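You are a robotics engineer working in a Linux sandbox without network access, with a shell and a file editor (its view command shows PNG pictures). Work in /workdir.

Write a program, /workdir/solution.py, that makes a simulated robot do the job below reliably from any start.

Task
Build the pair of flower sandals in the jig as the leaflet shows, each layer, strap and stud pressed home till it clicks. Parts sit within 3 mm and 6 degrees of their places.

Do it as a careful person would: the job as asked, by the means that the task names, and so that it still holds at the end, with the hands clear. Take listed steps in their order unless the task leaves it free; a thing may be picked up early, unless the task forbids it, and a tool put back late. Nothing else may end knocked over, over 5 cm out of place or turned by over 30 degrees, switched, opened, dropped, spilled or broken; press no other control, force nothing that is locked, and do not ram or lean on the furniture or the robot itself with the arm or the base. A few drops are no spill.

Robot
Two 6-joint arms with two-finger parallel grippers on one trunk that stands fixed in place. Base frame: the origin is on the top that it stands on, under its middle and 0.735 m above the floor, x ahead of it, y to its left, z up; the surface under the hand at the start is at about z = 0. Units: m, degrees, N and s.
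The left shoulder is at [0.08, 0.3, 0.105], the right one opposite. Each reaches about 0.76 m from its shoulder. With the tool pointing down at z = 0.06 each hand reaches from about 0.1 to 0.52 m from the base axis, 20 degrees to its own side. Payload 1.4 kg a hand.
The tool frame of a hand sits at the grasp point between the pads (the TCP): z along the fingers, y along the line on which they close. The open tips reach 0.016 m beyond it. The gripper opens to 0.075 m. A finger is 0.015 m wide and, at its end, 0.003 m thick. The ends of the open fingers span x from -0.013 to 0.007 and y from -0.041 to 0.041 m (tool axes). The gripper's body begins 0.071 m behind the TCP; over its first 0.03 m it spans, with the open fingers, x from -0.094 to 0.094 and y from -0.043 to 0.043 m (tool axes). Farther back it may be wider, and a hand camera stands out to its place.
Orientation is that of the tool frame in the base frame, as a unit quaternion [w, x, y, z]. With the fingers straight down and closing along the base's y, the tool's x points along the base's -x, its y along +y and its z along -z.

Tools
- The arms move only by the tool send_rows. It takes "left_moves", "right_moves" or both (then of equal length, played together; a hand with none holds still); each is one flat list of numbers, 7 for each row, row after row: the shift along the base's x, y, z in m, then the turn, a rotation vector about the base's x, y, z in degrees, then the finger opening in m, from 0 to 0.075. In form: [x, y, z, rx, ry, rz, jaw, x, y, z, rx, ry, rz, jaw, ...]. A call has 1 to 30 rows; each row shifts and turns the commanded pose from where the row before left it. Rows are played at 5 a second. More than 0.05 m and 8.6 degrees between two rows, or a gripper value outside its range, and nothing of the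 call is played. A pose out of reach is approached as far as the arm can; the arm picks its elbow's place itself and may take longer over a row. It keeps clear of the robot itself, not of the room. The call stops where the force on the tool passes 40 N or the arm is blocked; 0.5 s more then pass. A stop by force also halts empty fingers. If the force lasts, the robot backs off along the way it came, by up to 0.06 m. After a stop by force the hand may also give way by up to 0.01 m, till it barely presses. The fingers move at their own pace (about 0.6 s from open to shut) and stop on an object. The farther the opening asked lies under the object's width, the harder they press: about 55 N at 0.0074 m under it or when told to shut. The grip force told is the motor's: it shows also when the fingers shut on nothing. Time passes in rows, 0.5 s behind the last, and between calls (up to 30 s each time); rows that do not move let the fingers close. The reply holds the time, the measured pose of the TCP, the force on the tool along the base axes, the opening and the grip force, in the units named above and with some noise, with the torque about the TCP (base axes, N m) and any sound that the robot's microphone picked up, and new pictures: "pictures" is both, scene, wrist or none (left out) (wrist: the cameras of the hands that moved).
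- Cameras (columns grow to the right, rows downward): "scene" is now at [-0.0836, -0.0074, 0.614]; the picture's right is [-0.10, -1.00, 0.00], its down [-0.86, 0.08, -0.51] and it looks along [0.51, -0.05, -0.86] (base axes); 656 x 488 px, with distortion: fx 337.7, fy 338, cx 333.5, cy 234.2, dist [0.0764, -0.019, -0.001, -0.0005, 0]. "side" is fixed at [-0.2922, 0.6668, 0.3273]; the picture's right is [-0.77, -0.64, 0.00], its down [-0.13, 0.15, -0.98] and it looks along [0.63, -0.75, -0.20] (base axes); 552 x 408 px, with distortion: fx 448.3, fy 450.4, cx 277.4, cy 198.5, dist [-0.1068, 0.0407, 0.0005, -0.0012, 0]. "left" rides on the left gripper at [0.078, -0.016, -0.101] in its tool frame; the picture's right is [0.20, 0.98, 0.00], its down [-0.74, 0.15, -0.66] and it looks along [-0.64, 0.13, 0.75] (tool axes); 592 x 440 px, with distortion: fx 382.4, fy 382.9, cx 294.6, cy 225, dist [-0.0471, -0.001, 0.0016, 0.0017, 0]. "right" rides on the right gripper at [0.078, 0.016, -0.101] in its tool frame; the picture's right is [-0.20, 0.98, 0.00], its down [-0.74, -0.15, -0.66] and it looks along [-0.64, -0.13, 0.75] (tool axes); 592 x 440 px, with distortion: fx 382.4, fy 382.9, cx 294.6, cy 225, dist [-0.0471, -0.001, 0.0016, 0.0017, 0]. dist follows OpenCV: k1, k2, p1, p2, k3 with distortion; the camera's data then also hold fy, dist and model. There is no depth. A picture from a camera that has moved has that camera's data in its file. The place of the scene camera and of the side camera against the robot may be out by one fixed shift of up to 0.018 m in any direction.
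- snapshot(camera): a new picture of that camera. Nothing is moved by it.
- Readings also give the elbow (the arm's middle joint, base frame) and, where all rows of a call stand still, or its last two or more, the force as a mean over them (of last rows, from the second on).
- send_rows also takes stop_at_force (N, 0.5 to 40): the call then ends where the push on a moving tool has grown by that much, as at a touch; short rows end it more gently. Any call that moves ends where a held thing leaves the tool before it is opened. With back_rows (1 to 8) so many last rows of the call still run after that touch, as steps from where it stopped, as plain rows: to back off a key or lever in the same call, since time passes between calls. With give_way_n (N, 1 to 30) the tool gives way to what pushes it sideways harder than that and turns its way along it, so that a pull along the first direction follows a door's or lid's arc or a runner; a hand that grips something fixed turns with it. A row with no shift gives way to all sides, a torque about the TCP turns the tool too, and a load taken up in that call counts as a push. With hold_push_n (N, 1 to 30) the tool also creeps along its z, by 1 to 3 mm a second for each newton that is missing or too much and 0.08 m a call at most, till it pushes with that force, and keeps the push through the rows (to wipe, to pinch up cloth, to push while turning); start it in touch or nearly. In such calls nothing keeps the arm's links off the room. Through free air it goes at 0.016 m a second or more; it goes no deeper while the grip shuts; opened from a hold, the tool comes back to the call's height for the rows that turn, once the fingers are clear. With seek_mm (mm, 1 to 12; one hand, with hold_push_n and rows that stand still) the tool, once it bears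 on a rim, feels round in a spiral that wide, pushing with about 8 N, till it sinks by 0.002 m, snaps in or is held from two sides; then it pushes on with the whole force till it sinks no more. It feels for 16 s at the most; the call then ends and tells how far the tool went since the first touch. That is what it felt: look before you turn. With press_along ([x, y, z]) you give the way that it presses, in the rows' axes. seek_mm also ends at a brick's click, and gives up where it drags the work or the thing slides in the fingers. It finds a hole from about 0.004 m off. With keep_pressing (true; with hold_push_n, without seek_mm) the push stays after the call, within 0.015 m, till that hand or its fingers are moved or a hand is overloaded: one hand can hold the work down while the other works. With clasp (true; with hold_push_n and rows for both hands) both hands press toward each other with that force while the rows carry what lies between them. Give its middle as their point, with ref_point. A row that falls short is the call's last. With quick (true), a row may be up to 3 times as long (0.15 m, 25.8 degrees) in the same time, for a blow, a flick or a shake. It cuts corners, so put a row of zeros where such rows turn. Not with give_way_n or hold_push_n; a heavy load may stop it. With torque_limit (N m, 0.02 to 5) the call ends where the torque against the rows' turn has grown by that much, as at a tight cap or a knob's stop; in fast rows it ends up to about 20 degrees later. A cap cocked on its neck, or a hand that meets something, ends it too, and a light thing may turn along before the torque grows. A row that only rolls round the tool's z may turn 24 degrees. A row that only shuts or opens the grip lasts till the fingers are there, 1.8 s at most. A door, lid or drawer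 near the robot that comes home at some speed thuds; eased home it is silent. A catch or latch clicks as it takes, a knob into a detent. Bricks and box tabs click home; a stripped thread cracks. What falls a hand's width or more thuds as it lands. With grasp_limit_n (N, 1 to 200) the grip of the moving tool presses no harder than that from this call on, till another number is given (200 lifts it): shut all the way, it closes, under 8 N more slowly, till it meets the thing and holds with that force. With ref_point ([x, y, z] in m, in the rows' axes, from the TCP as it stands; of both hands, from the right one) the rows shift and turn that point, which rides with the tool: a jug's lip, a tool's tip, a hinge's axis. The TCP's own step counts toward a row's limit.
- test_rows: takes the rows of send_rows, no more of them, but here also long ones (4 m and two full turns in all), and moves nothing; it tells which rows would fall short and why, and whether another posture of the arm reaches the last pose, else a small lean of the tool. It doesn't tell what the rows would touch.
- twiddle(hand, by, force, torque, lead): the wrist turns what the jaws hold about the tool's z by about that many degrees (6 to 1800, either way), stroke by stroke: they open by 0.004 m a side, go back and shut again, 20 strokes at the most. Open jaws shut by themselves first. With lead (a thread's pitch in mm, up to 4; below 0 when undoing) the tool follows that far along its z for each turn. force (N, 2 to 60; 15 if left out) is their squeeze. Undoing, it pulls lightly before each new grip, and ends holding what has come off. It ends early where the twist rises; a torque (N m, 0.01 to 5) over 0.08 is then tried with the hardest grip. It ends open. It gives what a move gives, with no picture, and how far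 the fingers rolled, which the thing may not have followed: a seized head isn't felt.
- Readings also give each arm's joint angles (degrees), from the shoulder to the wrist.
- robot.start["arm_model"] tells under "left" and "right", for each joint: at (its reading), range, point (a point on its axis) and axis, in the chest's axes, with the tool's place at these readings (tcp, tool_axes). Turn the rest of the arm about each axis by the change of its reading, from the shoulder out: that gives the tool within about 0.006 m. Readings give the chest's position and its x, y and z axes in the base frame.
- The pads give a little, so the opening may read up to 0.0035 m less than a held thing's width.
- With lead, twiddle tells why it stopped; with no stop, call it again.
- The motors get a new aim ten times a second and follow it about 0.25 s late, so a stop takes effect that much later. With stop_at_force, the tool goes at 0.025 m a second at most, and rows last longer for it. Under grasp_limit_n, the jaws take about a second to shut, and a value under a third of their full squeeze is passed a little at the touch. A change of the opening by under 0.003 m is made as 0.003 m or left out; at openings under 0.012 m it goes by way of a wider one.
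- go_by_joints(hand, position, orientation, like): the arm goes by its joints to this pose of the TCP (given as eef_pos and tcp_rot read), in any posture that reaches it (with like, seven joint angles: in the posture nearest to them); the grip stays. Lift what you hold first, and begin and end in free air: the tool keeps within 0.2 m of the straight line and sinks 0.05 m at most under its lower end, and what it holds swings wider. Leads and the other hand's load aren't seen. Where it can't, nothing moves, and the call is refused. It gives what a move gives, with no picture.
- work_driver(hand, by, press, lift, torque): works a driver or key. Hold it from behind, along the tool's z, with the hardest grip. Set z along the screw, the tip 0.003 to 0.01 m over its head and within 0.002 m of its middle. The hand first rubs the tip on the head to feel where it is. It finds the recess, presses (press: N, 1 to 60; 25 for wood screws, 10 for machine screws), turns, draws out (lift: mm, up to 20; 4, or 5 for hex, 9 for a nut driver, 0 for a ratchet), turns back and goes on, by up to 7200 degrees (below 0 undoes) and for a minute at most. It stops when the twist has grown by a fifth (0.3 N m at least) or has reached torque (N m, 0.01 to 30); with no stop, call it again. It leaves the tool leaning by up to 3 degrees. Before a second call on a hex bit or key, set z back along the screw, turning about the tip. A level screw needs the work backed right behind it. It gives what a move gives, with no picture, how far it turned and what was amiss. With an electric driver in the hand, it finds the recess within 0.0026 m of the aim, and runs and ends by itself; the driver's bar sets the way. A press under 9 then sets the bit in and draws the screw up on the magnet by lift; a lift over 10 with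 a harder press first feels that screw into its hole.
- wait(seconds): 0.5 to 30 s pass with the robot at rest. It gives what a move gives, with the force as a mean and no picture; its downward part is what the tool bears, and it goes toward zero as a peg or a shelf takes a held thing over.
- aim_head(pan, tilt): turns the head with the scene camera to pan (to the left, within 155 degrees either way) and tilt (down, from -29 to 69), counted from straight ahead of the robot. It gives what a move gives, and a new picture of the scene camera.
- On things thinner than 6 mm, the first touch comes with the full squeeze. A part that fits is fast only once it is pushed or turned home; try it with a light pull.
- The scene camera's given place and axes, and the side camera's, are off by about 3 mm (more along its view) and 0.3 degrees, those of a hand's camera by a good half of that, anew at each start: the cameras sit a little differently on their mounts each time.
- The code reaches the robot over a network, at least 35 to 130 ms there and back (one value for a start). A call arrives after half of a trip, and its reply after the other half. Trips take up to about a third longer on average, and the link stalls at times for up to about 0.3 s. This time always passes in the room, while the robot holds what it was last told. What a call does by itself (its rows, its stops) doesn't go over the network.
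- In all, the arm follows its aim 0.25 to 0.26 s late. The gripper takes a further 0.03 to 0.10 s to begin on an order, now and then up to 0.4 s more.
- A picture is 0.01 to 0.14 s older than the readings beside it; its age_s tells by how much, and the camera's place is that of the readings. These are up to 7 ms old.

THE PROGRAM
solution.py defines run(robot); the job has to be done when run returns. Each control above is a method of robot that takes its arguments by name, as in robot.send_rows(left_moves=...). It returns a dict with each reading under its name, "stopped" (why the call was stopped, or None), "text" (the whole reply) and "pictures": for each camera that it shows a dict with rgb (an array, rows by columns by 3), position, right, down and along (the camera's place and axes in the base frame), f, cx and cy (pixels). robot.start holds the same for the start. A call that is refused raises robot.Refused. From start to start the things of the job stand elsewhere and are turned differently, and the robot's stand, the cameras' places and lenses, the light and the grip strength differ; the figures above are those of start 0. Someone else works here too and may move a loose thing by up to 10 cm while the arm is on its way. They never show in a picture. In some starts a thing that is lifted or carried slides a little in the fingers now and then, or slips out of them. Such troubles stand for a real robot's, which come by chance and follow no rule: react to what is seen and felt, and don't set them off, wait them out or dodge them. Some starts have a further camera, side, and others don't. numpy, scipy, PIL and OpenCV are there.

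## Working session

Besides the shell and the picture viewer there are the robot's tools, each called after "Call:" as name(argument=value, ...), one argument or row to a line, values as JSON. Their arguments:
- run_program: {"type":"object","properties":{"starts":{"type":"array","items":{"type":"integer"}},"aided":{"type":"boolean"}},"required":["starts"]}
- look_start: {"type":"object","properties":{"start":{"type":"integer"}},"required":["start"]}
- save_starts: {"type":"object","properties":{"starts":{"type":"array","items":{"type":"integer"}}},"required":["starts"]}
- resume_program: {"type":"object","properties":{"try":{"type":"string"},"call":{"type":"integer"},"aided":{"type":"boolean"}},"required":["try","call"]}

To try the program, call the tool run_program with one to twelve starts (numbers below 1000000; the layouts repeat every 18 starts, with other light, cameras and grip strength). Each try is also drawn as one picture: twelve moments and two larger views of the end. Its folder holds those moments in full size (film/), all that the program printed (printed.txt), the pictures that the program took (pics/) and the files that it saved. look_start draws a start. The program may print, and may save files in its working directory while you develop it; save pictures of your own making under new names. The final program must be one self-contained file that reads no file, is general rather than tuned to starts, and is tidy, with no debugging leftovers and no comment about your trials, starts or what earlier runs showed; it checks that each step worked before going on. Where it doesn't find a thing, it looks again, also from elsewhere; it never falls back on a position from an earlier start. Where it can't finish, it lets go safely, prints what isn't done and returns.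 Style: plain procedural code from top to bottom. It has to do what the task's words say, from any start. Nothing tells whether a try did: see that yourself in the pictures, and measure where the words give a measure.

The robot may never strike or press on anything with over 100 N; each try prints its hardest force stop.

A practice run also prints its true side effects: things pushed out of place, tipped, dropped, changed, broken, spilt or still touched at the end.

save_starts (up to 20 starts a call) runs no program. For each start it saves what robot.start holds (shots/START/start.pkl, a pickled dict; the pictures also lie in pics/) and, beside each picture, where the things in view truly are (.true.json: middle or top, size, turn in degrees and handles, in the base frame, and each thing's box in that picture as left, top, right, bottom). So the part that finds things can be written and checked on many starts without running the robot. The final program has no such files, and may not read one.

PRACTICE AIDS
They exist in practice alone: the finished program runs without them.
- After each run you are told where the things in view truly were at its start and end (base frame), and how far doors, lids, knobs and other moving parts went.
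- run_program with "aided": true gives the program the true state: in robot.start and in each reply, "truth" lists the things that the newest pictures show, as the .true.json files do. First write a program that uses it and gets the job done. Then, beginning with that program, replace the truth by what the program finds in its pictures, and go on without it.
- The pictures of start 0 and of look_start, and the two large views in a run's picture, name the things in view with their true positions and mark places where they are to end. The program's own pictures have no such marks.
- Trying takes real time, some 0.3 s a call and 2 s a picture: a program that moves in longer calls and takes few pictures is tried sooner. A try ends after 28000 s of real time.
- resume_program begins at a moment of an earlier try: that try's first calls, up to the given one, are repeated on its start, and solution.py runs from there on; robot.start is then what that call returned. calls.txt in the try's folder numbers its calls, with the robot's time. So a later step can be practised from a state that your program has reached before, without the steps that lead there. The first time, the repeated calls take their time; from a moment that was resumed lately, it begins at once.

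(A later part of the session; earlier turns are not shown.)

```bash
cd /workdir/dev/src; cat a_base.py b_see.py
```

```text
"""Build the pair of flower sandals in the jig, in the order of the leaflet.

The head camera finds the jig, and views of the jig calibrate both arms. The hand cameras find the
parts by fitting their known shapes to edges in the pictures. Each part is picked up, regrasped on
the table where it has to be turned, lined up with its seat by sight, pressed home and checked.

Lengths are in mm and angles in degrees. Poses are 4 x 4 matrices in the jig's frame: its origin is
on the table under the jig's middle, and the toes point along x.
"""
from functools import lru_cache
from itertools import product

import cv2
import numpy as np
from numpy.linalg import inv, norm
from scipy.interpolate import CubicSpline
from scipy.spatial.transform import Rotation

SIDES = {'left': 1, 'right': -1}

# The leaflet's steps. on, seat: what carries the part, and its place there on the left sandal.
# entry: how far above its seat it begins to engage. turns: how many ways round it fits.
# width: the opening of the fingers on it. top: its height where it can be pressed.
KINDS = {
    'tread': dict(on='jig', seat=(0, 45.56, 14), entry=8, click=False, turns=1, width=50, top=7.6),
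    'midsole': dict(on='tread', seat=(0, 0, 8), entry=6, click=True, turns=1, width=52.6, top=12.4),
    'cushion': dict(on='midsole', seat=(-48, 0.5, 6.8), entry=6, click=False, turns=24, width=23, top=13),
    'footbed': dict(on='midsole', seat=(0, 0, 13), entry=7, click=True, turns=1, width=52, top=7),
    'toe strap': dict(on='footbed', seat=(28, 0.28, 7), entry=6, click=True, turns=1, width=54, top=41.5),
    'instep strap': dict(on='footbed', seat=(-15, 2.88, 7), entry=6, click=True, turns=1, width=37.5, top=40),
    'flower': dict(on='toe strap', seat=(0, 0, 29.7), entry=12, click=False, turns=5, width=29, top=5.6),
    'stud': dict(on='toe strap', seat=(0, 0, 36.2), entry=5.5, click=True, turns=24, width=13, top=12.2),
}
SOLES = ('tread', 'midsole', 'footbed')

# Straps: outer and inner (half span, height), width along the foot, half the distance of the tabs.
STRAPS = {'toe strap': ((27.6, 28.45), (24.6, 25.3), 22.1, 26.15),
          'instep strap': ((19.35, 39.9), (16.4, 36.7), 20.1, 17.85)}
TAB, STAGGER, STAND = 6, 4, 12  # a tab's length, its lead along the foot, the height of a footbed's stand

SOLE_OUTLINE = np.array([
    (-75.0, 0.3), (-73.6, -7.8), (-69.0, -14.6), (-62.2, -19.4), (-54.6, -22.4), (-46.5, -24.2),
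    (-38.3, -24.9), (-30.0, -24.3), (-21.9, -22.8), (-13.7, -21.5), (-5.5, -22.5), (2.3, -25.1),
    (9.9, -28.3), (17.7, -31.1), (25.8, -32.8), (34.1, -33.1), (42.3, -32.4), (50.5, -31.2),
    (58.5, -29.2), (66.0, -25.8), (72.2, -20.3), (75.4, -12.8), (75.9, -4.6), (73.9, 3.4),
    (69.3, 10.3), (63.3, 16.0), (56.8, 21.0), (49.8, 25.5), (42.5, 29.4), (34.8, 32.3),
    (26.7, 33.8), (18.4, 33.4), (10.3, 32.1), (2.2, 30.2), (-5.9, 28.6), (-14.1, 27.5),
    (-22.4, 27.3), (-30.6, 27.3), (-38.9, 26.7), (-47.1, 25.5), (-55.1, 23.4), (-62.7, 20.2),
    (-69.4, 15.4), (-73.7, 8.4)])
JIG_SIZE = (94.8, 99.5, 14)
JIG_PINS = [(72.8, 60.2), (73.5, 18.3), (-72.1, 65.9), (-70.9, 25.2),
            (75.6, -20.4), (70.5, -62.5), (-72.1, -26.3), (-70.9, -67.0)]

# The bench round the jig, as boxes (x from, x to, y from, y to, height) to keep clear of.
FURNITURE = [(-500, 700, -700, -452, 900), (440, 700, -700, 900, 900), (-62, 40, 408, 480, 20),
             (-62, 95, 414, 480, 90), (150, 232, 380, 560, 20), (-300, 700, 525, 900, 155)]
LEAFLETS = [(240, -211, 211), (240, 363, 900)]  # x of the foot, y from, y to; they lean back 1 in 2
TABLE = (-320, 400, -450, 450)

# A finger's sections along the tool's z: z, x by the camera, x away from it, y inside, y outside at both.
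FINGER = np.array([[-72, 7, -62, 4, 27, 22], [-57.3, 6.9, -60, 3.6, 26.5, 20], [-26.7, 7.4, -42.1, 1.8, 13.3, 8],
                   [-11.7, 6.9, -28.3, 0.8, 7.6, 4], [2.6, 6.8, -15.6, 0, 5.1, 2.5], [15.5, 6.6, -4.2, 0.2, 3, 2]])
TIP = np.array([1.5, 0, 15.5])
BACK = 35  # how far from a grasp the hand comes and goes in a straight line

FOOT, SHOULDER, UPPER, FORE, WRIST, TOOL = (60, 300), (20, 105.2), 264, (-60, 245), 74, (44, 166.3)
JOINT_LOW, JOINT_HIGH = np.array([-140, -88, 2, -88, -88, -118]), np.array([140, 118, 175, 88, 88, 118])
PARKED = np.array([0., -25, 62, 70, 0, 0])

# An arm's errors: six joint offsets, two wrist sags, its foot's shift and lean, the tool's shift and lean.
ERROR_MEAN = np.array([0] * 6 + [0.55] * 2 + [0] * 10)
ERROR_SPREAD = np.array([1.2, 1.2, 1.2, 3, 3, 3, 0.2, 0.2, 15, 15, 4, 0.7, 0.7, 0.7, 0.7, 0.7, 0.2, 0.2])
PLAY = (0.6, 0.6, 0.6, 0.15, 0.15, 0.15)  # what no calibration foretells

S = {}


class Trouble(Exception):
    """A step did not work out, and has to be planned afresh."""


# ---------------------------------------------------------------- poses

def unit(v):
    return v / np.maximum(norm(v, axis=-1, keepdims=True), 1e-12)


def shift(x=0., y=0., z=0.):
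    offset = np.stack(np.broadcast_arrays(x, y, z), -1)
    pose = np.tile(np.eye(4), offset.shape[:-1] + (1, 1))
    pose[..., :3, 3] = offset
    return pose


def turn(axis, degrees):
    a = np.radians(degrees)
    i, j = {'x': (1, 2), 'y': (2, 0), 'z': (0, 1)}[axis]
    pose = np.tile(np.eye(4), np.shape(a) + (1, 1))
    pose[..., i, i] = pose[..., j, j] = np.cos(a)
    pose[..., j, i], pose[..., i, j] = np.sin(a), -np.sin(a)
    return pose


def twist(x):
    """The pose of a shift and a rotation vector."""
    pose = shift(x[..., 0], x[..., 1], x[..., 2])
    rotation = Rotation.from_rotvec(np.radians(x[..., 3:]).reshape(-1, 3)).as_matrix()
    pose[..., :3, :3] = rotation.reshape(pose.shape[:-2] + (3, 3))
    return pose


def untwist(pose):
    vector = Rotation.from_matrix(pose[..., :3, :3].reshape(-1, 3, 3)).as_rotvec()
    return np.concatenate([pose[..., :3, 3], np.degrees(vector).reshape(pose.shape[:-2] + (3,))], -1)


def carry(pose, points):
    return points @ np.swapaxes(pose[..., :3, :3], -1, -2) + pose[..., None, :3, 3]


def offset(a, b):
    """The shift and the turn that take pose a to pose b, in the axes that both are given in."""
    return np.r_[b[:3, 3] - a[:3, 3], untwist(b @ inv(a))[3:]]


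def origin(pose):
    return shift(*pose[:3, 3])


def slid(pose, towards):
    """The pose shifted and turned on the table's plane only, as near as it gets to another."""
    x, y, _, _, _, yaw = offset(pose, towards)
    return shift(x, y) @ origin(pose) @ turn('z', yaw) @ inv(origin(pose)) @ pose


def spread(sigmas):
    return np.diag(np.square(sigmas))


def adjoint(pose):
    """Takes small twists from the pose's own frame to the frame that it is given in."""
    rotation = pose[:3, :3]
    lever = np.radians(np.cross(pose[:3, 3], rotation.T).T)
    return np.block([[rotation, lever], [np.zeros((3, 3)), rotation]])


def reframed(covariance, pose):
    return adjoint(pose) @ covariance @ adjoint(pose).T


DOWN = turn('y', 180)


# ---------------------------------------------------------------- the arms' kinematics

def links(q):
    """Shoulder, elbow, both wrist joints and the tool, seen from the arm's foot."""
    shoulder = turn('z', q[..., 0]) @ shift(SHOULDER[0], 0, SHOULDER[1]) @ turn('y', q[..., 1])
    elbow = shoulder @ shift(z=UPPER) @ turn('y', q[..., 2])
    wrist = elbow @ shift(FORE[0], 0, FORE[1]) @ turn('y', q[..., 3])
    palm = wrist @ shift(z=WRIST) @ turn('x', q[..., 4])
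    return shoulder, elbow, wrist, palm, palm @ turn('z', q[..., 5]) @ shift(TOOL[0], 0, TOOL[1])


def angles(pose):
    """Joint angles for a tool pose seen from the arm's foot, and how far they are from their limits."""
    x, z = pose[..., :3, 0], pose[..., :3, 2]
    palm = pose[..., :3, 3] - TOOL[0] * x - TOOL[1] * z
    pan = np.arctan2(palm[..., 1], palm[..., 0])
    c, s = np.cos(pan), np.sin(pan)
    pitch = np.arctan2(z[..., 0] * c + z[..., 1] * s, z[..., 2]) % (2 * np.pi)
    swing = np.arcsin(np.clip(z[..., 0] * s - z[..., 1] * c, -1, 1))
    unrolled = np.stack([np.cos(pitch) * c, np.cos(pitch) * s, -np.sin(pitch)], -1)
    roll = np.arctan2((x * np.cross(z, unrolled)).sum(-1), (x * unrolled).sum(-1))
    out = np.hypot(palm[..., 0], palm[..., 1]) - WRIST * np.sin(pitch) - SHOULDER[0]
    up = palm[..., 2] - WRIST * np.cos(pitch) - SHOULDER[1]
    length, kink = np.hypot(*FORE), np.arctan2(*FORE)
    bend = np.arccos(np.clip((out ** 2 + up ** 2 - UPPER ** 2 - length ** 2) / (2 * UPPER * length), -1, 1))
    lift = np.arctan2(out, up) - np.arctan2(length * np.sin(bend), UPPER + length * np.cos(bend))
    q = np.degrees(np.stack([pan, lift, bend - kink, pitch - lift - bend + kink, swing, roll], -1))
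    return q, np.minimum(np.minimum(q - JOINT_LOW, JOINT_HIGH - q).min(-1), np.degrees(bend) - 12)


def foot(hand, errors=None):
    e = S['errors'][hand] if errors is None else errors
    nominal = S['base'] @ shift(FOOT[0], FOOT[1] * SIDES[hand])
    return nominal @ shift(e[..., 8], e[..., 9], e[..., 10]) @ turn('x', e[..., 11]) @ turn('y', e[..., 12])


def joint_errors(q, e):
    pitch, swing = np.radians(q[..., 1:4].sum(-1)), np.radians(q[..., 4])
    sag = [e[..., 6] * np.sin(pitch) * (0.74 + 0.76 * np.cos(swing)), e[..., 7] * 0.76 * np.sin(swing) * np.cos(pitch)]
    return e[..., :6] + np.stack(sag, -1) @ np.eye(6)[3:5]


def tool_error(e):
    return shift(e[..., 13], e[..., 14], e[..., 15]) @ turn('x', e[..., 16]) @ turn('y', e[..., 17])


def tool_at(hand, q, errors=None):
    """Where the tool truly is when the joints read q."""
    e = S['errors'][hand] if errors is None else errors
    return foot(hand, e) @ links(q + joint_errors(q, e))[-1] @ tool_error(e)


def joints_for(hand, pose):
    """The joint readings at which the tool truly has this pose, and their margin."""
    e = S['errors'][hand]
    true, margin = angles(inv(foot(hand)) @ pose @ inv(tool_error(e)))
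    q = true - joint_errors(true - e[:6], e)
    return q, np.minimum(margin + 3, np.minimum(q - JOINT_LOW, JOINT_HIGH - q).min(-1))


def joints(hand):
    w, x, y, z = S['now'][hand + '_tcp_rot']
    pose = shift(*np.multiply(S['now'][hand + '_eef_pos'], 1000) - (FOOT[0], FOOT[1] * SIDES[hand], 0))
    pose[:3, :3] = Rotation.from_quat([x, y, z, w]).as_matrix()
    return angles(pose)[0]


def tool(hand):
    return tool_at(hand, joints(hand))


def gape(hand):
    return 1000 * S['now'][hand + '_grip_width']


def other(hand):
    return 'right' if hand == 'left' else 'left'


# ---------------------------------------------------------------- the shapes of things

def circle(radius, centre=(0, 0), count=32):
    a = np.arange(count) * 2 * np.pi / count
    return np.c_[np.cos(a), np.sin(a)] * radius + centre


def polygon(corners, counts):
    corners = np.array(corners, float)
    return np.vstack([np.linspace(a, b, n, endpoint=False)
                      for a, b, n in zip(corners, np.roll(corners, -1, 0), counts)])


def rectangle(centre, half_x, half_y, counts):
    return polygon([(-half_x, -half_y), (half_x, -half_y), (half_x, half_y), (-half_x, half_y)], counts * 2) + centre


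def loop_normals(loop):
    along = unit(np.roll(loop, -1, 0) - np.roll(loop, 1, 0))
    return np.c_[along[:, 1], -along[:, 0]]


def sole_outline(side, grown=0.):
    count = len(SOLE_OUTLINE)
    spline = CubicSpline(np.arange(count + 1), np.vstack([SOLE_OUTLINE, SOLE_OUTLINE[:1]]), bc_type='periodic')
    loop = spline(np.arange(120) * count / 120)
    return ((loop + grown * loop_normals(loop)) * (1, side))[::side]


def loft(rings, upright=1, hole=False, frame=np.eye(4)):
    """Samples of the edges of a body through (loop, z) rings: a point, its direction, both faces' normals."""
    a = carry(frame, np.array([np.c_[loop, np.full(len(loop), z)] for loop, z in rings]))
    b = np.roll(a, -1, 1)
    walls = unit(np.cross(b[:-1] + b[1:] - a[:-1] - a[1:], a[1:] + b[1:] - a[:-1] - b[:-1])) * (-1 if hole else 1)
    cap = np.broadcast_to(unit(np.cross(frame[:3, 0], frame[:3, 1])), a[:1].shape)
    faces = np.concatenate([-cap, walls, cap])
    edges = [np.stack([(a + b) / 2, unit(b - a), faces[:-1], faces[1:]], 2)]
    for s in (np.arange(upright) + 0.5) / upright:
        rise = a[1:] - a[:-1]
        edges.append(np.stack([a[:-1] + s * rise, unit(rise), np.roll(walls, 1, 1), walls], 2))
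    return np.concatenate(edges).reshape(-1, 4, 3)


def prism(loop, low, high, **how):
    return loft([(loop, low), (loop, high)], **how)


def lathe(profile, centre=(0, 0), count=16, **how):
    return loft([(circle(radius, centre, count), z) for radius, z in profile], **how)


def solid(loops, low, high, frame=np.eye(4)):
    """A prism that hides things, as a mask with four cells to the mm."""
    corner = loops[0].min(0) - 0.5
    mask = np.zeros((4 * (loops[0].max(0) - corner) + 3).astype(int)[::-1], np.uint8)
    cv2.fillPoly(mask, [np.round(64 * (loop - corner)).astype(np.int32) for loop in loops], 1, shift=4)
    return dict(mask=cv2.erode(mask, np.ones((3, 3))), frame=frame, low=np.r_[corner, low + 0.15],
                high=np.r_[corner + (np.array(mask.shape[::-1]) - 1) / 4, high - 0.15])


def jig_shape():
    half_x, half_y, top = JIG_SIZE
    plate = rectangle((0, 0), half_x, half_y, [20, 20])
    edges = [prism(plate, 0, top)]
    edges += [lathe([(4.5, top), (4.5, top + 5.6), (2, top + 9)], pin, 12) for pin in JIG_PINS]
    edges += [lathe([(4, top), (4, top + 1.5)], (85.3 * i, 90.3 * j), 12) for i in (1, -1) for j in (1, -1)]
    for side in SIDES.values():
        line = sole_outline(side, -0.67) + (0, KINDS['tread']['seat'][1] * side)
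        printed = prism(line, top, top + 1)[:len(line)]
        printed[:, 2:] = 0
        edges.append(printed)
    return edges, solid([plate], 0, top)


def sole_shape(kind, side):
    top = KINDS[kind]['top']
    outline = sole_outline(side, {'tread': -0.35, 'midsole': 0, 'footbed': 0.15}[kind])
    edges, holes = [prism(outline, 0, top)], []
    if kind == 'tread':
        edges += [lathe([(3, top), (2.9, 12.7)], peg, 12) for peg in ((47, 0), (-21, 1.4 * side))]
    if kind == 'midsole':
        holes = [circle(13.35, (-48, 0.6 * side))]
        edges += [prism(holes[0], 6.7, top, hole=True), lathe([(3, top), (2.9, 15.2)], (52, -0.6 * side), 12)]
    if kind == 'footbed':
        holes = [circle(13.1, (-48, 0.45 * side))]
        for strap, (_, _, _, half) in STRAPS.items():
            x, y, _ = KINDS[strap]['seat']
            holes += [rectangle((x - STAGGER * k, (y + half * k) * side), 8, 1.9, [6, 1]) for k in (1, -1)]
        edges += [prism(hole, 0, top, hole=True)[len(hole):2 * len(hole)] for hole in holes]
    return edges, solid([outline] + holes, 0, top)


def strap_shape(kind, side):
    """An arch over its two tabs, sheared so that the inner tab is nearer to the toes."""
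    outer, inner, width, half = STRAPS[kind]
    a = np.linspace(0, np.pi, 29)
    arc = np.c_[np.cos(a), np.sin(a)]
    arch = np.vstack([arc * outer, arc[::-1] * inner])
    frame = np.array([[-STAGGER / half * side, 0, 1, 0], [1, 0, 0, 0], [0, 1, 0, 0], [0, 0, 0, 1]])
    edges = [prism(arch, -width / 2, width / 2, upright=7, frame=frame)]
< truncated lines 333-364 >
... kind in SOLES
                   else strap_shape(kind, side) if kind in STRAPS else small_shape(kind))
    edges = np.concatenate(edges)
    cells = np.argwhere(body['mask'][::12, ::12])[:, ::-1] * 3 + body['low'][:2]
    face = carry(body['frame'], np.c_[cells, np.full(len(cells), body['high'][2])])
    return dict(edges=edges, solid=body, face=face, skin=np.vstack([edges[:, 0], face]))


def skin(thing):
    return carry(thing['pose'], shape(thing['kind'], thing['side'])['skin'])


# ---------------------------------------------------------------- fitting shapes to pictures

def camera_pose(picture):
    pose = shift(*np.multiply(picture['position'], 1000))
    u, _, v = np.linalg.svd(np.c_[picture['right'], picture['down'], picture['along']])
    pose[:3, :3] = u @ v
    return pose


def as_view(picture, pose):
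    """The picture without distortion. 'free' holds each pixel's distance from where nothing can be seen."""
    f, cx, cy = picture['f'], picture['cx'], picture['cy']
    lens = np.array([[f, 0, cx], [0, picture.get('fy', f), cy], [0, 0, 1]])
    ideal = np.array([[f, 0, cx], [0, f, cy], [0, 0, 1]])
    height, width = picture['rgb'].shape[:2]
    u, v = cv2.initUndistortRectifyMap(lens, np.array(picture.get('dist', [0] * 5), float), None, ideal,
                                       (width, height), cv2.CV_32FC1)
    rgb = cv2.remap(picture['rgb'].astype(np.float32), u, v, cv2.INTER_CUBIC, borderMode=cv2.BORDER_REPLICATE)
    inside = (u > 0) & (u < width - 1) & (v > 0) & (v < height - 1)
    return dict(rgb=cv2.GaussianBlur(rgb.clip(0, 255), (0, 0), 0.6), f=f, centre=np.array([cx, cy]), pose=pose,
                free=free_map(inside), fields={})


def free_map(mask):
    return cv2.distanceTransform(np.pad(mask[1:-1, 1:-1], 1).astype(np.uint8), cv2.DIST_L2, 3)


def project(view, points):
    """Pixels of points that are given in the camera's frame."""
    return view['f'] * points[..., :2] / np.maximum(points[..., 2:], 1) + view['centre']


def pixels(view, points):
    return project(view, carry(inv(view['pose']), points))


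def sample(image, uv):
    column = np.clip(uv[..., 0] + 0.5, 0, image.shape[1] - 1).astype(int)
    return image[np.clip(uv[..., 1] + 0.5, 0, image.shape[0] - 1).astype(int), column]


def hand_view(hand, picture):
    """A view from a hand's camera, with the gripper masked out."""
    mount = S['mount'][hand]
    view = as_view(picture, tool(hand) @ mount)
    mask = (view['free'] > 0).astype(np.uint8)
    mask[365:] = 0
    for side in SIDES.values():
        rings = [np.c_[loop, np.full(4, z)] for loop, z in finger_rings(side, gape(hand))]
        for pair in zip(rings, rings[1:]):
            corners = np.round(project(view, carry(inv(mount), np.vstack(pair)))).astype(np.int32)
            cv2.fillConvexPoly(mask, cv2.convexHull(corners), 0)
    return dict(view, free=free_map(mask), hand=hand, q=joints(hand))


def tone(view):
    """Log brightness and, weighted up as shadows hardly change it, log colour."""
    mix = np.array([np.ones(3) / 6, np.array([1, -1, 0]) * 1.41, np.array([1, 1, -2]) * 0.82], np.float32)
    return np.log(view['rgb'] + 12) @ mix.T


def edge_field(image, floor):
    """Edges as vectors at twice their normal's angle, of length near 1 where they are clear."""
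    gx, gy = cv2.Sobel(image, -1, 1, 0) / 8, cv2.Sobel(image, -1, 0, 1) / 8
    xx, yy, xy = (gx * gx).sum(2), (gy * gy).sum(2), (gx * gy).sum(2)
    return np.dstack([xx - yy, 2 * xy]) / (xx + yy + floor ** 2)[..., None]


def field(view, blur):
    fields = view['fields']
    if blur not in fields:
        fields[blur] = (cv2.GaussianBlur(field(view, 0), (0, 0), blur) if blur else
                        edge_field(tone(view), 0.02) * (view['free'] > 3)[..., None])
    return fields[blur]


def doubled(normals):
    x, y = normals[..., 0], normals[..., 1]
    return np.stack([x * x - y * y, 2 * x * y], -1)


def hidden(points, eye, things):
    """Which points some thing hides from the eye."""
    out = np.zeros(len(points), bool)
    for thing in things:
        body = shape(thing['kind'], thing['side'])['solid']
        if body is None:
            continue
        local = inv(thing['pose'] @ body['frame'])
        start = carry(local, points)
        ray = carry(local, eye[None]) - start + 1e-9
        a, b = (body['low'] - start) / ray, (body['high'] - start) / ray
        enter = np.maximum(np.minimum(a, b).max(1), 0.5 / norm(ray, axis=1))
        leave = np.minimum(np.maximum(a, b).min(1), 1)
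        k = np.flatnonzero((leave > enter) & ~out)
        steps = enter[k, None] + (leave - enter)[k, None] * np.linspace(0, 1, 24)
        cells = 4 * (start[k, None, :2] + ray[k, None, :2] * steps[..., None] - body['low'][:2])
        out[k] = sample(body['mask'], cells).any(1)
    return out


def visible_edges(view, things, others, margin):
    """Points of the things' outlines, creases and printed lines in the view.

    Gives them with their normals in the picture (outward on outlines), and which are outline or print.
    """
    eye, found = view['pose'][:3, 3], []
    for thing in things:
        edges = shape(thing['kind'], thing['side'])['edges']
        facing = np.einsum('nk,njk->nj', carry(inv(thing['pose']), eye[None]) - edges[:, 0], edges[:, 2:]) > 0
        outline, printed = facing[:, 0] != facing[:, 1], ~edges[:, 2].any(1)
        crease = facing.all(1) & ((edges[:, 2] * edges[:, 3]).sum(1) < 0.6) & (thing['kind'] != 'finger')
        keep = outline | crease | printed
        edges = edges[keep] @ thing['pose'][:3, :3].T
        found.append(np.c_[edges[:, 0] + thing['pose'][:3, 3], edges[:, 1], edges[:, 2] + edges[:, 3],
                           outline[keep], printed[keep]])
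    found = np.vstack(found)
    if margin is not None:
        found = found[sample(view['free'], pixels(view, found[:, :3])) > margin]
    found = found[~hidden(found[:, :3], eye, [*things, *others])]
    points = found[:, :3]
    uv = pixels(view, points)
    normals = unit(pixels(view, points + 0.1 * found[:, 3:6]) - uv)[:, ::-1] * (1, -1)
    normals[((pixels(view, points + 0.1 * found[:, 6:9]) - uv) * normals).sum(1) < 0] *= -1
    return points, normals, found[:, 9] > 0, found[:, 10] > 0


def find_edges(view, uv, normals, printed, reach):
    """How far along its normal the picture's edge (or dark line) lies from each point, and its strength."""
    steps = np.arange(-reach - 1, reach + 1.01, 0.5)
    across = normals[:, ::-1] * (-1, 1)
    profile = 0
    for aside in (-1.2, 0, 1.2):
        grid = ((uv + aside * across)[:, None] + normals[:, None] * steps[:, None]).astype(np.float32)
        profile = profile + cv2.remap(view['rgb'], grid, None, cv2.INTER_LINEAR, borderMode=cv2.BORDER_REPLICATE) / 3
    steps, before, after = steps[2:-2], profile[:, :-4], profile[:, 4:]
    ratio = np.log(after + 12) - np.log(before + 12)
    strength = np.hypot(0.5 * ratio.mean(2), 2 * norm(ratio - ratio.mean(2, keepdims=True), axis=2))
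    slope = norm(after - before, axis=2)
    grey = np.pad(profile[printed].mean(2), ((0, 0), (3, 3)), 'edge')
    left, middle, right = grey[:, :-10], grey[:, 5:-5], grey[:, 10:]
    slope[printed] = (left + right) / 2 - middle
    strength[printed] = np.maximum(np.minimum(left, right) - middle, 0) / (middle + 12)
    strength[:, [0, -1]] = 0
    strength[:, 1:-1] *= (slope[:, 1:-1] >= slope[:, :-2]) & (slope[:, 1:-1] > slope[:, 2:])
    i = np.arange(len(uv))
    j = np.clip((np.sqrt(strength) * np.exp(-0.5 * (steps / (0.8 * reach)) ** 2)).argmax(1), 1, len(steps) - 2)
    a, b, c = slope[i, j - 1], slope[i, j], slope[i, j + 1]
    return steps[j] + 0.5 * np.clip(0.5 * (a - c) / np.minimum(a - 2 * b + c, -1e-6), -1, 1), strength[i, j]


def moved(things, motion):
    return [dict(thing, pose=motion @ thing['pose']) for thing in things]


def rough_fit(views, things, pivot, covariance, others=(), count=400, finest=1):
    """A random search for the twist about the pivot that lays the things' edges on the pictures' edges."""
    root, rng = np.linalg.cholesky(covariance + 1e-8 * np.eye(6)), np.random.default_rng(0)
    sets, reach = [], 0
    for view in views:
        points, normals, _, _ = visible_edges(view, things, others, None)
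        near = np.flatnonzero(np.abs(pixels(view, points) - view['centre']).max(1) < 340)
        near = near[::1 + len(near) * len(views) // 260]
        if len(near):
            camera, points = inv(view['pose']) @ pivot, carry(inv(pivot), points[near])
            sets.append((view, camera, points, doubled(normals[near])))
            sway = project(view, carry(camera @ twist(root.T), points)) - project(view, carry(camera, points))
            reach = max(reach, np.sqrt(np.median((sway ** 2).sum((0, 2))) / 2))
    best, score, scale = np.zeros((1, 6)), 0, 1.1
    for blur in [b for b in (9, 9, 5, 5, 3, 3, 2, 1) if finest <= b < 0.6 * reach or b == finest] if sets else ():
        tried = np.vstack([best, best[rng.integers(len(best), size=count)] + scale * rng.normal(size=(count, 6))])
        motions = twist(tried @ root.T)
        scores = sum((sample(field(view, blur), project(view, carry(camera @ motions, points))) * wanted).sum((1, 2))
                     for view, camera, points, wanted in sets) / sum(len(s[2]) for s in sets)
        scores *= np.exp(-0.01 * (tried ** 2).sum(1))
        best, score = tried[np.argsort(-scores)[:count // 25]], scores.max()
        scale = min(0.6 * scale, 0.8 * blur / reach)
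    return root @ best[0], score


def fit(views, things, pivot, covariance, others=(), count=400):
    """Fit the things, as one body, to the views; the covariance is that of their twist about the pivot.

    Gives the twist, the motion that it means, what the pictures alone tell of it (an information
    matrix), the share of the edges that were found, and the number of edge points in sight.
    """
    x = rough_fit(views, things, pivot, covariance, others, count)[0]
    prior = inv(covariance + 1e-8 * np.eye(6))
    quality, told, seen = 0, np.zeros((6, 6)), 0
    for reach in (3, 2.5, 2, 1.5, 1.5):
        placed, rows = moved(things, pivot @ twist(x) @ inv(pivot)), []
        for view in views:
            points, normals, outline, printed = visible_edges(view, placed, others, 4)
            if len(points):
                uv = pixels(view, points)
                pull = np.stack([((pixels(view, points + 0.01 * axis) - uv) * normals).sum(1) / 0.01
                                 for axis in pivot[:3, :3].T], 1)
                lever = np.radians(np.cross(carry(inv(pivot), points) - x[:3], pull))
                clear = (sample(field(view, 0.7), uv) * doubled(normals)).sum(1)
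                rows.append(np.c_[pull, lever, outline, np.c_[find_edges(view, uv, normals, printed, reach)], clear])
        seen = sum(map(len, rows))
        if seen < 12:
            return dict(twist=0 * x, motion=np.eye(4), told=0 * told, quality=0, seen=seen)
        rows = np.vstack(rows)
        slopes, (miss, strength, clear) = rows[:, :7], rows[:, 7:].T
        weight = np.clip(strength / 0.15, 0, 1) * (strength > 0.04) / (1 + (miss / (0.3 * reach)) ** 2) ** 2
        weight *= min(1, 80 / (weight.sum() + 1e-9)) / 0.45 ** 2
        normal, pulled = slopes.T @ (slopes * weight[:, None]), slopes.T @ (weight * miss)
        # Blur makes all outlines look a little wider or narrower: that is solved for too, and dropped.
        coupling = normal[:6, 6] / (normal[6, 6] + 1 / 0.3 ** 2)
        told = normal[:6, :6] - np.outer(coupling, normal[6, :6])
        x = x + np.linalg.solve(told + prior, pulled[:6] - coupling * pulled[6] - prior @ x)
        quality = np.mean((np.abs(miss) < 1) & (strength > 0.04) & (clear > 0.1))
    return dict(twist=x, motion=pivot @ twist(x) @ inv(pivot), told=told, quality=quality, seen=seen)


# ---------------------------------------------------------------- calibration

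def nominal_mount(hand):
    side = SIDES[hand]
    return camera_pose(dict(position=(0.078, -0.016 * side, -0.101), right=(0.2028 * side, 0.9792, 0),
                            down=(-0.7387, 0.153 * side, -0.6565), along=(-0.6428, 0.1331 * side, 0.7544)))


def find_mount(hand, pictures):
    """The camera's true place on the gripper, from how the open fingers look."""
    mount = nominal_mount(hand)
    views = [as_view(picture, mount) for picture in pictures]
    for view in views:
        view['free'][320:] = 0
    fingers = [dict(kind='finger', side=side, pose=np.eye(4)) for side in SIDES.values()]
    found = fit(views, fingers, mount, spread((1.8, 1.8, 1.8, 0.1, 0.1, 0.1)), count=1000)
    return inv(found['motion']) @ mount


def error_slopes(hand, q):
    """How the tool's pose, in its own frame, changes with each of the arm's errors."""
    varied = tool_at(hand, q, S['errors'][hand] + 0.01 * np.eye(len(ERROR_MEAN)))
    return untwist(inv(tool_at(hand, q)) @ varied).T / 0.01


def doubt(hand, q):
    """The covariance of the tool's true pose about its reckoned one, in its own frame."""
    slopes = error_slopes(hand, q)
    return slopes @ S['error covariance'][hand] @ slopes.T + spread(PLAY)


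def learn(view, found, pivot, covariance, looseness):
    """Refine an arm's errors by a fit of things whose own pose is uncertain by the looseness."""
    hand, q = view['hand'], view['q']
    reckoned = view['pose'] @ inv(S['mount'][hand])
    to_pivot = adjoint(inv(pivot) @ reckoned)
    fade = inv(np.eye(6) + found['told'] @ (looseness + to_pivot @ spread(PLAY) @ to_pivot.T))
    pull = (found['told'] + inv(covariance + 1e-8 * np.eye(6))) @ found['twist']
    S['lessons'][hand].append((q, reckoned, pivot, fade @ found['told'], fade @ pull))
    for _ in range(2):
        normal = inv(spread(ERROR_SPREAD))
        pulled = normal @ (ERROR_MEAN - S['errors'][hand])
        for q, reckoned, pivot, told, pull in S['lessons'][hand]:
            true = tool_at(hand, q)
            seeming = untwist(inv(pivot) @ reckoned @ inv(true) @ pivot)
            slopes = -adjoint(inv(pivot) @ true) @ error_slopes(hand, q)
            normal = normal + slopes.T @ told @ slopes
            pulled = pulled + slopes.T @ (pull - told @ seeming)
        S['errors'][hand] = S['errors'][hand] + np.linalg.solve(normal, pulled)
    S['error covariance'][hand] = inv(normal)


def landmarks():
    return [S['jig']] + [part for part in S['parts'] if part['home']]


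def anchor(view, others=(), teach=True, count=400):
    """Correct a hand view's pose by the jig and what is built on it. Tells whether that worked."""
    hand, pivot = view['hand'], view['pose']
    covariance = 2 * reframed(doubt(hand, view['q']), inv(S['mount'][hand]))
    found = fit([view], landmarks(), pivot, covariance, others, count)
    if found['quality'] < 0.4 or found['seen'] < 60:
        return False
    if teach:
        learn(view, found, pivot, covariance, np.zeros((6, 6)))
    view['pose'] = inv(found['motion']) @ view['pose']
    return True
```

```bash
cd /workdir/dev/src; sed -n 328,375p a_base.py; cat c_move.py
```

```text
    a = np.linspace(0, np.pi, 29)
    arc = np.c_[np.cos(a), np.sin(a)]
    arch = np.vstack([arc * outer, arc[::-1] * inner])
    frame = np.array([[-STAGGER / half * side, 0, 1, 0], [1, 0, 0, 0], [0, 1, 0, 0], [0, 0, 0, 1]])
    edges = [prism(arch, -width / 2, width / 2, upright=7, frame=frame)]
    for y in (half, -half):
        tab = prism(rectangle((y, -TAB / 2), 1.2, TAB / 2, [1, 2]), -7.1, 7.1, upright=5, frame=frame)
        edges.append(tab[tab[:, 0, 2] < -0.1])
    if kind == 'toe strap':
        edges.append(lathe([(2.5, 31), (2.5, 40.2), (1.3, 41.4)], count=12, upright=4)[24:])
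    return edges, solid([arch], -width / 2, width / 2, frame)


def small_shape(kind):
    if kind == 'cushion':
        return [lathe([(12.3, 0), (12.3, 11.1), (10.4, 13)], count=40, upright=4)], solid([circle(12.3)], 0, 11.1)
    if kind == 'stud':
        dome = [(6.9 * np.cos(a), 6.5 + 5.7 * np.sin(a)) for a in np.linspace(0, 1.45, 7)]
        return [lathe([(6.9, 0)] + dome, count=32, upright=2)], solid([circle(6.9)], 0, 6.5)
    a = np.arange(60) * np.pi / 30
    b = (a + np.pi / 5) % (2 * np.pi / 5) - np.pi / 5
    radius = 9.36 * np.cos(b) + np.sqrt(6.5 ** 2 - (9.36 * np.sin(b)) ** 2)
    petals, hole, top = radius[:, None] * circle(1, count=60), circle(3.2, count=12), KINDS[kind]['top']
    return [prism(petals, 0, top), prism(hole, 0, top, hole=True)], solid([petals, hole], 0, top)


def finger_rings(side, opening, counts=(1, 1, 1, 1)):
    return [((polygon([(far, inside), (near, inside), (near, out_near), (far, out_far)], counts)
              + (0, opening / 2))[::side] * (1, side), z) for z, near, far, inside, out_near, out_far in FINGER]


@lru_cache(None)
def shape(kind, side):
    """Edge samples (printed lines have no faces), what the thing hides, and points all over its skin."""
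    if kind == 'finger':
        return dict(edges=loft(finger_rings(side, 75)[1:], upright=10)[4:], solid=None)
    edges, body = (jig_shape() if kind == 'jig' else sole_shape(kind, side) if kind in SOLES
                   else strap_shape(kind, side) if kind in STRAPS else small_shape(kind))
    edges = np.concatenate(edges)
    cells = np.argwhere(body['mask'][::12, ::12])[:, ::-1] * 3 + body['low'][:2]
    face = carry(body['frame'], np.c_[cells, np.full(len(cells), body['high'][2])])
    return dict(edges=edges, solid=body, face=face, skin=np.vstack([edges[:, 0], face]))


def skin(thing):
    return carry(thing['pose'], shape(thing['kind'], thing['side'])['skin'])


# ---------------------------------------------------------------- keeping clear

CHART_CORNER, CHART_CELL, CHART_SHAPE = np.array([-450, -600]), 2.5, (560, 440)


def bench_heights():
    """The heights of everything that stays where it is."""
    y, x = np.indices(CHART_SHAPE) * CHART_CELL + CHART_CORNER[::-1, None, None]
    heights = np.zeros(CHART_SHAPE, np.float32)

    def lift(where, height):
        heights[:] = np.maximum(heights, where * height)

    for x0, x1, y0, y1, height in FURNITURE:
        lift((x > x0) & (x < x1) & (y > y0) & (y < y1), height)
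    for x0, y0, y1 in LEAFLETS:
        lift((x > x0) & (y > y0) & (y < y1), np.minimum(2 * (x - x0) + 4, 290))
    x, y = x - S['base'][0, 3], y - S['base'][1, 3]
    lift(np.hypot(x, y) < 58, 30)
    lift((x < 30) & (np.abs(y) < 30), 900)
    lift((x < 105) & (np.abs(np.abs(y) - FOOT[1]) < 105), 6)
    lift(np.hypot(x - FOOT[0], np.abs(y) - FOOT[1]) < 55, 140)
    return heights


def chart(without=None):
    """Heights grown sideways by what fingertips, the gripper and the arm have to keep clear."""
    heights = S['bench'].copy() if S['surveyed'] else np.maximum(S['bench'], 45)
    clouds = [skin(thing) for thing in known() if thing is not without] + S['stands']
    for points in clouds:
        column, row = ((points[:, :2] - CHART_CORNER) / CHART_CELL + 0.5).astype(int).T
        np.maximum.at(heights, (row.clip(0, CHART_SHAPE[0] - 1), column.clip(0, CHART_SHAPE[1] - 1)), points[:, 2])
    tips, tight, wide = (cv2.dilate(heights, cv2.getStructuringElement(cv2.MORPH_ELLIPSE, (n, n))) for n in (3, 7, 13))
    return dict(tips=tips, tight=tight, wide=wide, arm=cv2.dilate(heights, np.ones((41, 41))))


def known():
    return [S['jig']] + [part for part in S['parts'] if not part['lost']]


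def height_at(heights, points):
    return sample(heights, (points[..., :2] - CHART_CORNER) / CHART_CELL)


def above(heights, points):
    return (points[..., 2] - height_at(heights, points)).min(-1)


@lru_cache(None)
def gripper_shape(hand, opening):
    """Points on the fingertips, and on the rest of the gripper with its camera."""
    rings = np.array([np.c_[loop, np.full(6, z)] for side in SIDES.values()
                      for loop, z in finger_rings(side, opening, (2, 1, 2, 1))]).reshape(2, -1, 6, 3)
    tips = np.concatenate([rings[:, 3:], (rings[:, 2:3] + rings[:, 3:4]) / 2], 1).reshape(-1, 3)
    body = [(x, y * reach, z) for y in (-1, 0, 1) for xs, reach, z in
            (((12, -25, -65, -105), opening / 2 + 28, -66), ((10, -45, -98), 45, -95)) for x in xs]
    camera = (80, -16 * SIDES[hand], -104) + 20 * unit(np.array(
        [(0, 0, 1), (1, 0, 1), (1, 0, 0), (0, 1, 0), (0, -1, 0), (1, 1, 1), (1, -1, 1), (1, 0, -1)]))
    return tips, np.vstack([body, camera, rings[:, 1:3].reshape(-1, 3)[::2]])


def gripper_points(hand, openings):
    share = np.asarray(openings)[..., None, None] / 75
    return [shut + share * (wide - shut) for shut, wide in zip(gripper_shape(hand, 0), gripper_shape(hand, 75))]


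def arm_points(hand, q):
    """Points along the column and the upper arm, and along the forearm and the wrist."""
    shoulder, elbow, wrist, palm, _ = (foot(hand) @ link for link in links(q))
    upper = carry(shoulder, np.array([(0, 0, z) for z in (0, 60, 130, 200, UPPER)]))
    column = shoulder[..., None, :3, 3] - (0, 0, 55)
    fore = carry(elbow, np.array([(0, 0, 0), (-60, 0, 50), (-60, 0, 115), (-60, 0, 180), (-60, 0, 245)]))
    return np.concatenate([column, upper], -2), np.concatenate([fore, carry(palm, np.array([(0, 0, 0), (0, 0, 45)]))], -2)


def apart(points, others):
    squares = (points ** 2).sum(-1)[..., None] + (others ** 2).sum(-1)[..., None, :]
    return np.sqrt(np.maximum(squares - 2 * points @ np.swapaxes(others, -1, -2), 0).min((-1, -2)))


def room(hand, q, opening, maps, load=None, close=False):
    """The least clearance of the arm, its gripper and what that carries, while the other arm is parked."""
    pose = tool_at(hand, q)
    tips, body = gripper_points(hand, opening)
    tips, body = carry(pose, tips if load is None else np.vstack([tips, load])), carry(pose, body)
    upper, fore = arm_points(hand, q)
    idle = np.vstack([*arm_points(other(hand), PARKED),
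                      carry(tool_at(other(hand), PARKED), np.array([(-44, 0, -90), (60, 0, -100), (-10, 0, -15)]))])
    return np.min([above(maps['tips' if close else 'wide'], tips), above(maps['tight' if close else 'wide'], body) - 2,
                   above(maps['arm'], fore) - 45,
                   2.5 * (apart(body, upper) - 62), apart(body, idle) - 85, apart(fore, idle) - 120], 0)


# ---------------------------------------------------------------- moving

STILL = np.zeros((1, 6))


def command(hand, rows, strict=True, **options):
    """Play rows of shifts and turns. Notes clicks, and raises Trouble at a drop or an unwanted stop."""
    rows = np.c_[rows[:, :3] / 1000, rows[:, 3:], np.full(len(rows), S['opening'][hand] / 1000)]
    for first in range(0, len(rows), 30):
        reply = S['robot'].send_rows(**{hand + '_moves': rows[first:first + 30].ravel().tolist()}, **options)
        S['now'].update(reply)
        S['clicked'] |= any(sound in str(reply.get('heard')) for sound in ('snap', 'click'))
        if S['held'] and gape(S['held']['hand']) < 0.45 * S['held']['gripped']:
            part = S['held']['part']
            part.update(lost=True, pose=tool(S['held']['hand']) @ S['held']['pose'])
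            S['held'] = None
            raise Trouble(f"the {part['name']} slipped out of the fingers")
        if strict and (reply['stopped'] or 'out of reach' in reply['text']):
            raise Trouble(f"the {hand} arm did not get there: {reply['stopped'] or 'out of reach'}")
    return reply


def set_fingers(hand, opening, **options):
    if opening != S['opening'][hand]:
        S['opening'][hand] = opening
        command(hand, STILL.repeat(3, 0), strict=False, **options)


def look(hand):
    return hand_view(hand, command(hand, STILL, strict=False, pictures='wrist')['pictures'][hand])


def go(hand, pose, tolerance=2., tries=3, strict=True):
    """Go straight to a pose. The soft joints fall short, so what is missing is sent again."""
    for _ in range(tries):
        way = offset(links(joints(hand))[-1], links(joints_for(hand, pose)[0])[-1])
        count = int(max(norm(way[:3]) / 14, norm(way[3:]) / 5)) + 1
        command(hand, np.vstack([np.tile(way / count, (count, 1)), STILL]), strict)
        if norm(offset(tool(hand), pose) * (1, 1, 1, 0.8, 0.8, 0.8)) < tolerance:
            break


def resample(corners, count):
    """Joint angles evenly along paths that are given by their corners."""
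    lengths = np.r_[0, np.cumsum(np.abs(np.diff(corners, axis=0) * (2, 2, 1.5, 1, 1, 0.7)).max(1) + 1e-6)]
    return np.stack([np.interp(np.linspace(0, lengths[-1], count), lengths, c) for c in corners.T], 1), lengths[-1]


def route(hand, goal):
    """A way in joint space with room to spare: raised at the shoulder, and round about if need be."""
    start, held = joints(hand), S['held']
    load = None if not held else carry(held['pose'], shape(held['part']['kind'], held['part']['side'])['skin'][::23])
    opening, maps = gape(hand), chart(held and held['part'])
    raise_by = np.eye(6)[1] * -np.array([0, 5, 10, 17, 26])[:, None]
    ways = [[start, start + a, goal + b, goal] for a in raise_by for b in raise_by]
    for _ in range(10):
        paths, lengths = zip(*(resample(np.array(way), 70) for way in ways))
        gaps = room(hand, np.array(paths), opening, maps, load)
        from_end = np.array(lengths)[:, None] * np.minimum(np.linspace(0, 1, 70), np.linspace(1, 0, 70))
        wanted = np.minimum(22, np.where(np.arange(70) < 35, gaps[0, 0], gaps[0, -1]) - 3 + 0.8 * from_end)
        short = np.maximum(wanted - gaps, 0).max(1)
        best = np.argmin(short + 0.01 * np.array(lengths))
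        if short[best] < 6:
            return np.array(ways[best])
        vias = S['rng'].uniform((-25, -35, 50, 0, -50, -60), (25, 20, 130, 80, 50, 60), (60, 6))
        vias[:, 0] += S['rng'].uniform(min(start[0], goal[0], 30), max(start[0], goal[0], -30), 60)
        ways = [[start, start + a, via, goal + b, goal] for via in vias for a, b in [S['rng'].choice(raise_by[1:], 2)]]
    raise Trouble(f'the {hand} arm has no free way')


def travel(hand, goal):
    """Take an arm to joint angles, after parking the other one."""
    if S['working'] == other(hand):
        travel(other(hand), PARKED)
    S['working'] = hand
    poses = links(resample(route(hand, goal), 300)[0])[-1]
    moves = np.maximum(norm(np.diff(poses[:, :3, 3], axis=0), axis=1) / 36,
                       norm(untwist(poses[1:] @ inv(poses[:-1]))[:, 3:], axis=1) / 6.5)
    done = np.r_[0, np.cumsum(moves)]
    stops = poses[np.searchsorted(done, np.linspace(0, done[-1], int(done[-1]) + 2)).clip(0, 299)]
    command(hand, np.vstack([offset(a, b) for a, b in zip(stops, stops[1:])] + [STILL]))


def backed(pose, gap):
    """Tool poses drawn back by the gap, halfway between straight up and along the fingers."""
    away = gap * unit((0, 0, 1) - pose[..., :3, 2])
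    return shift(away[..., 0], away[..., 1], away[..., 2]) @ pose
```

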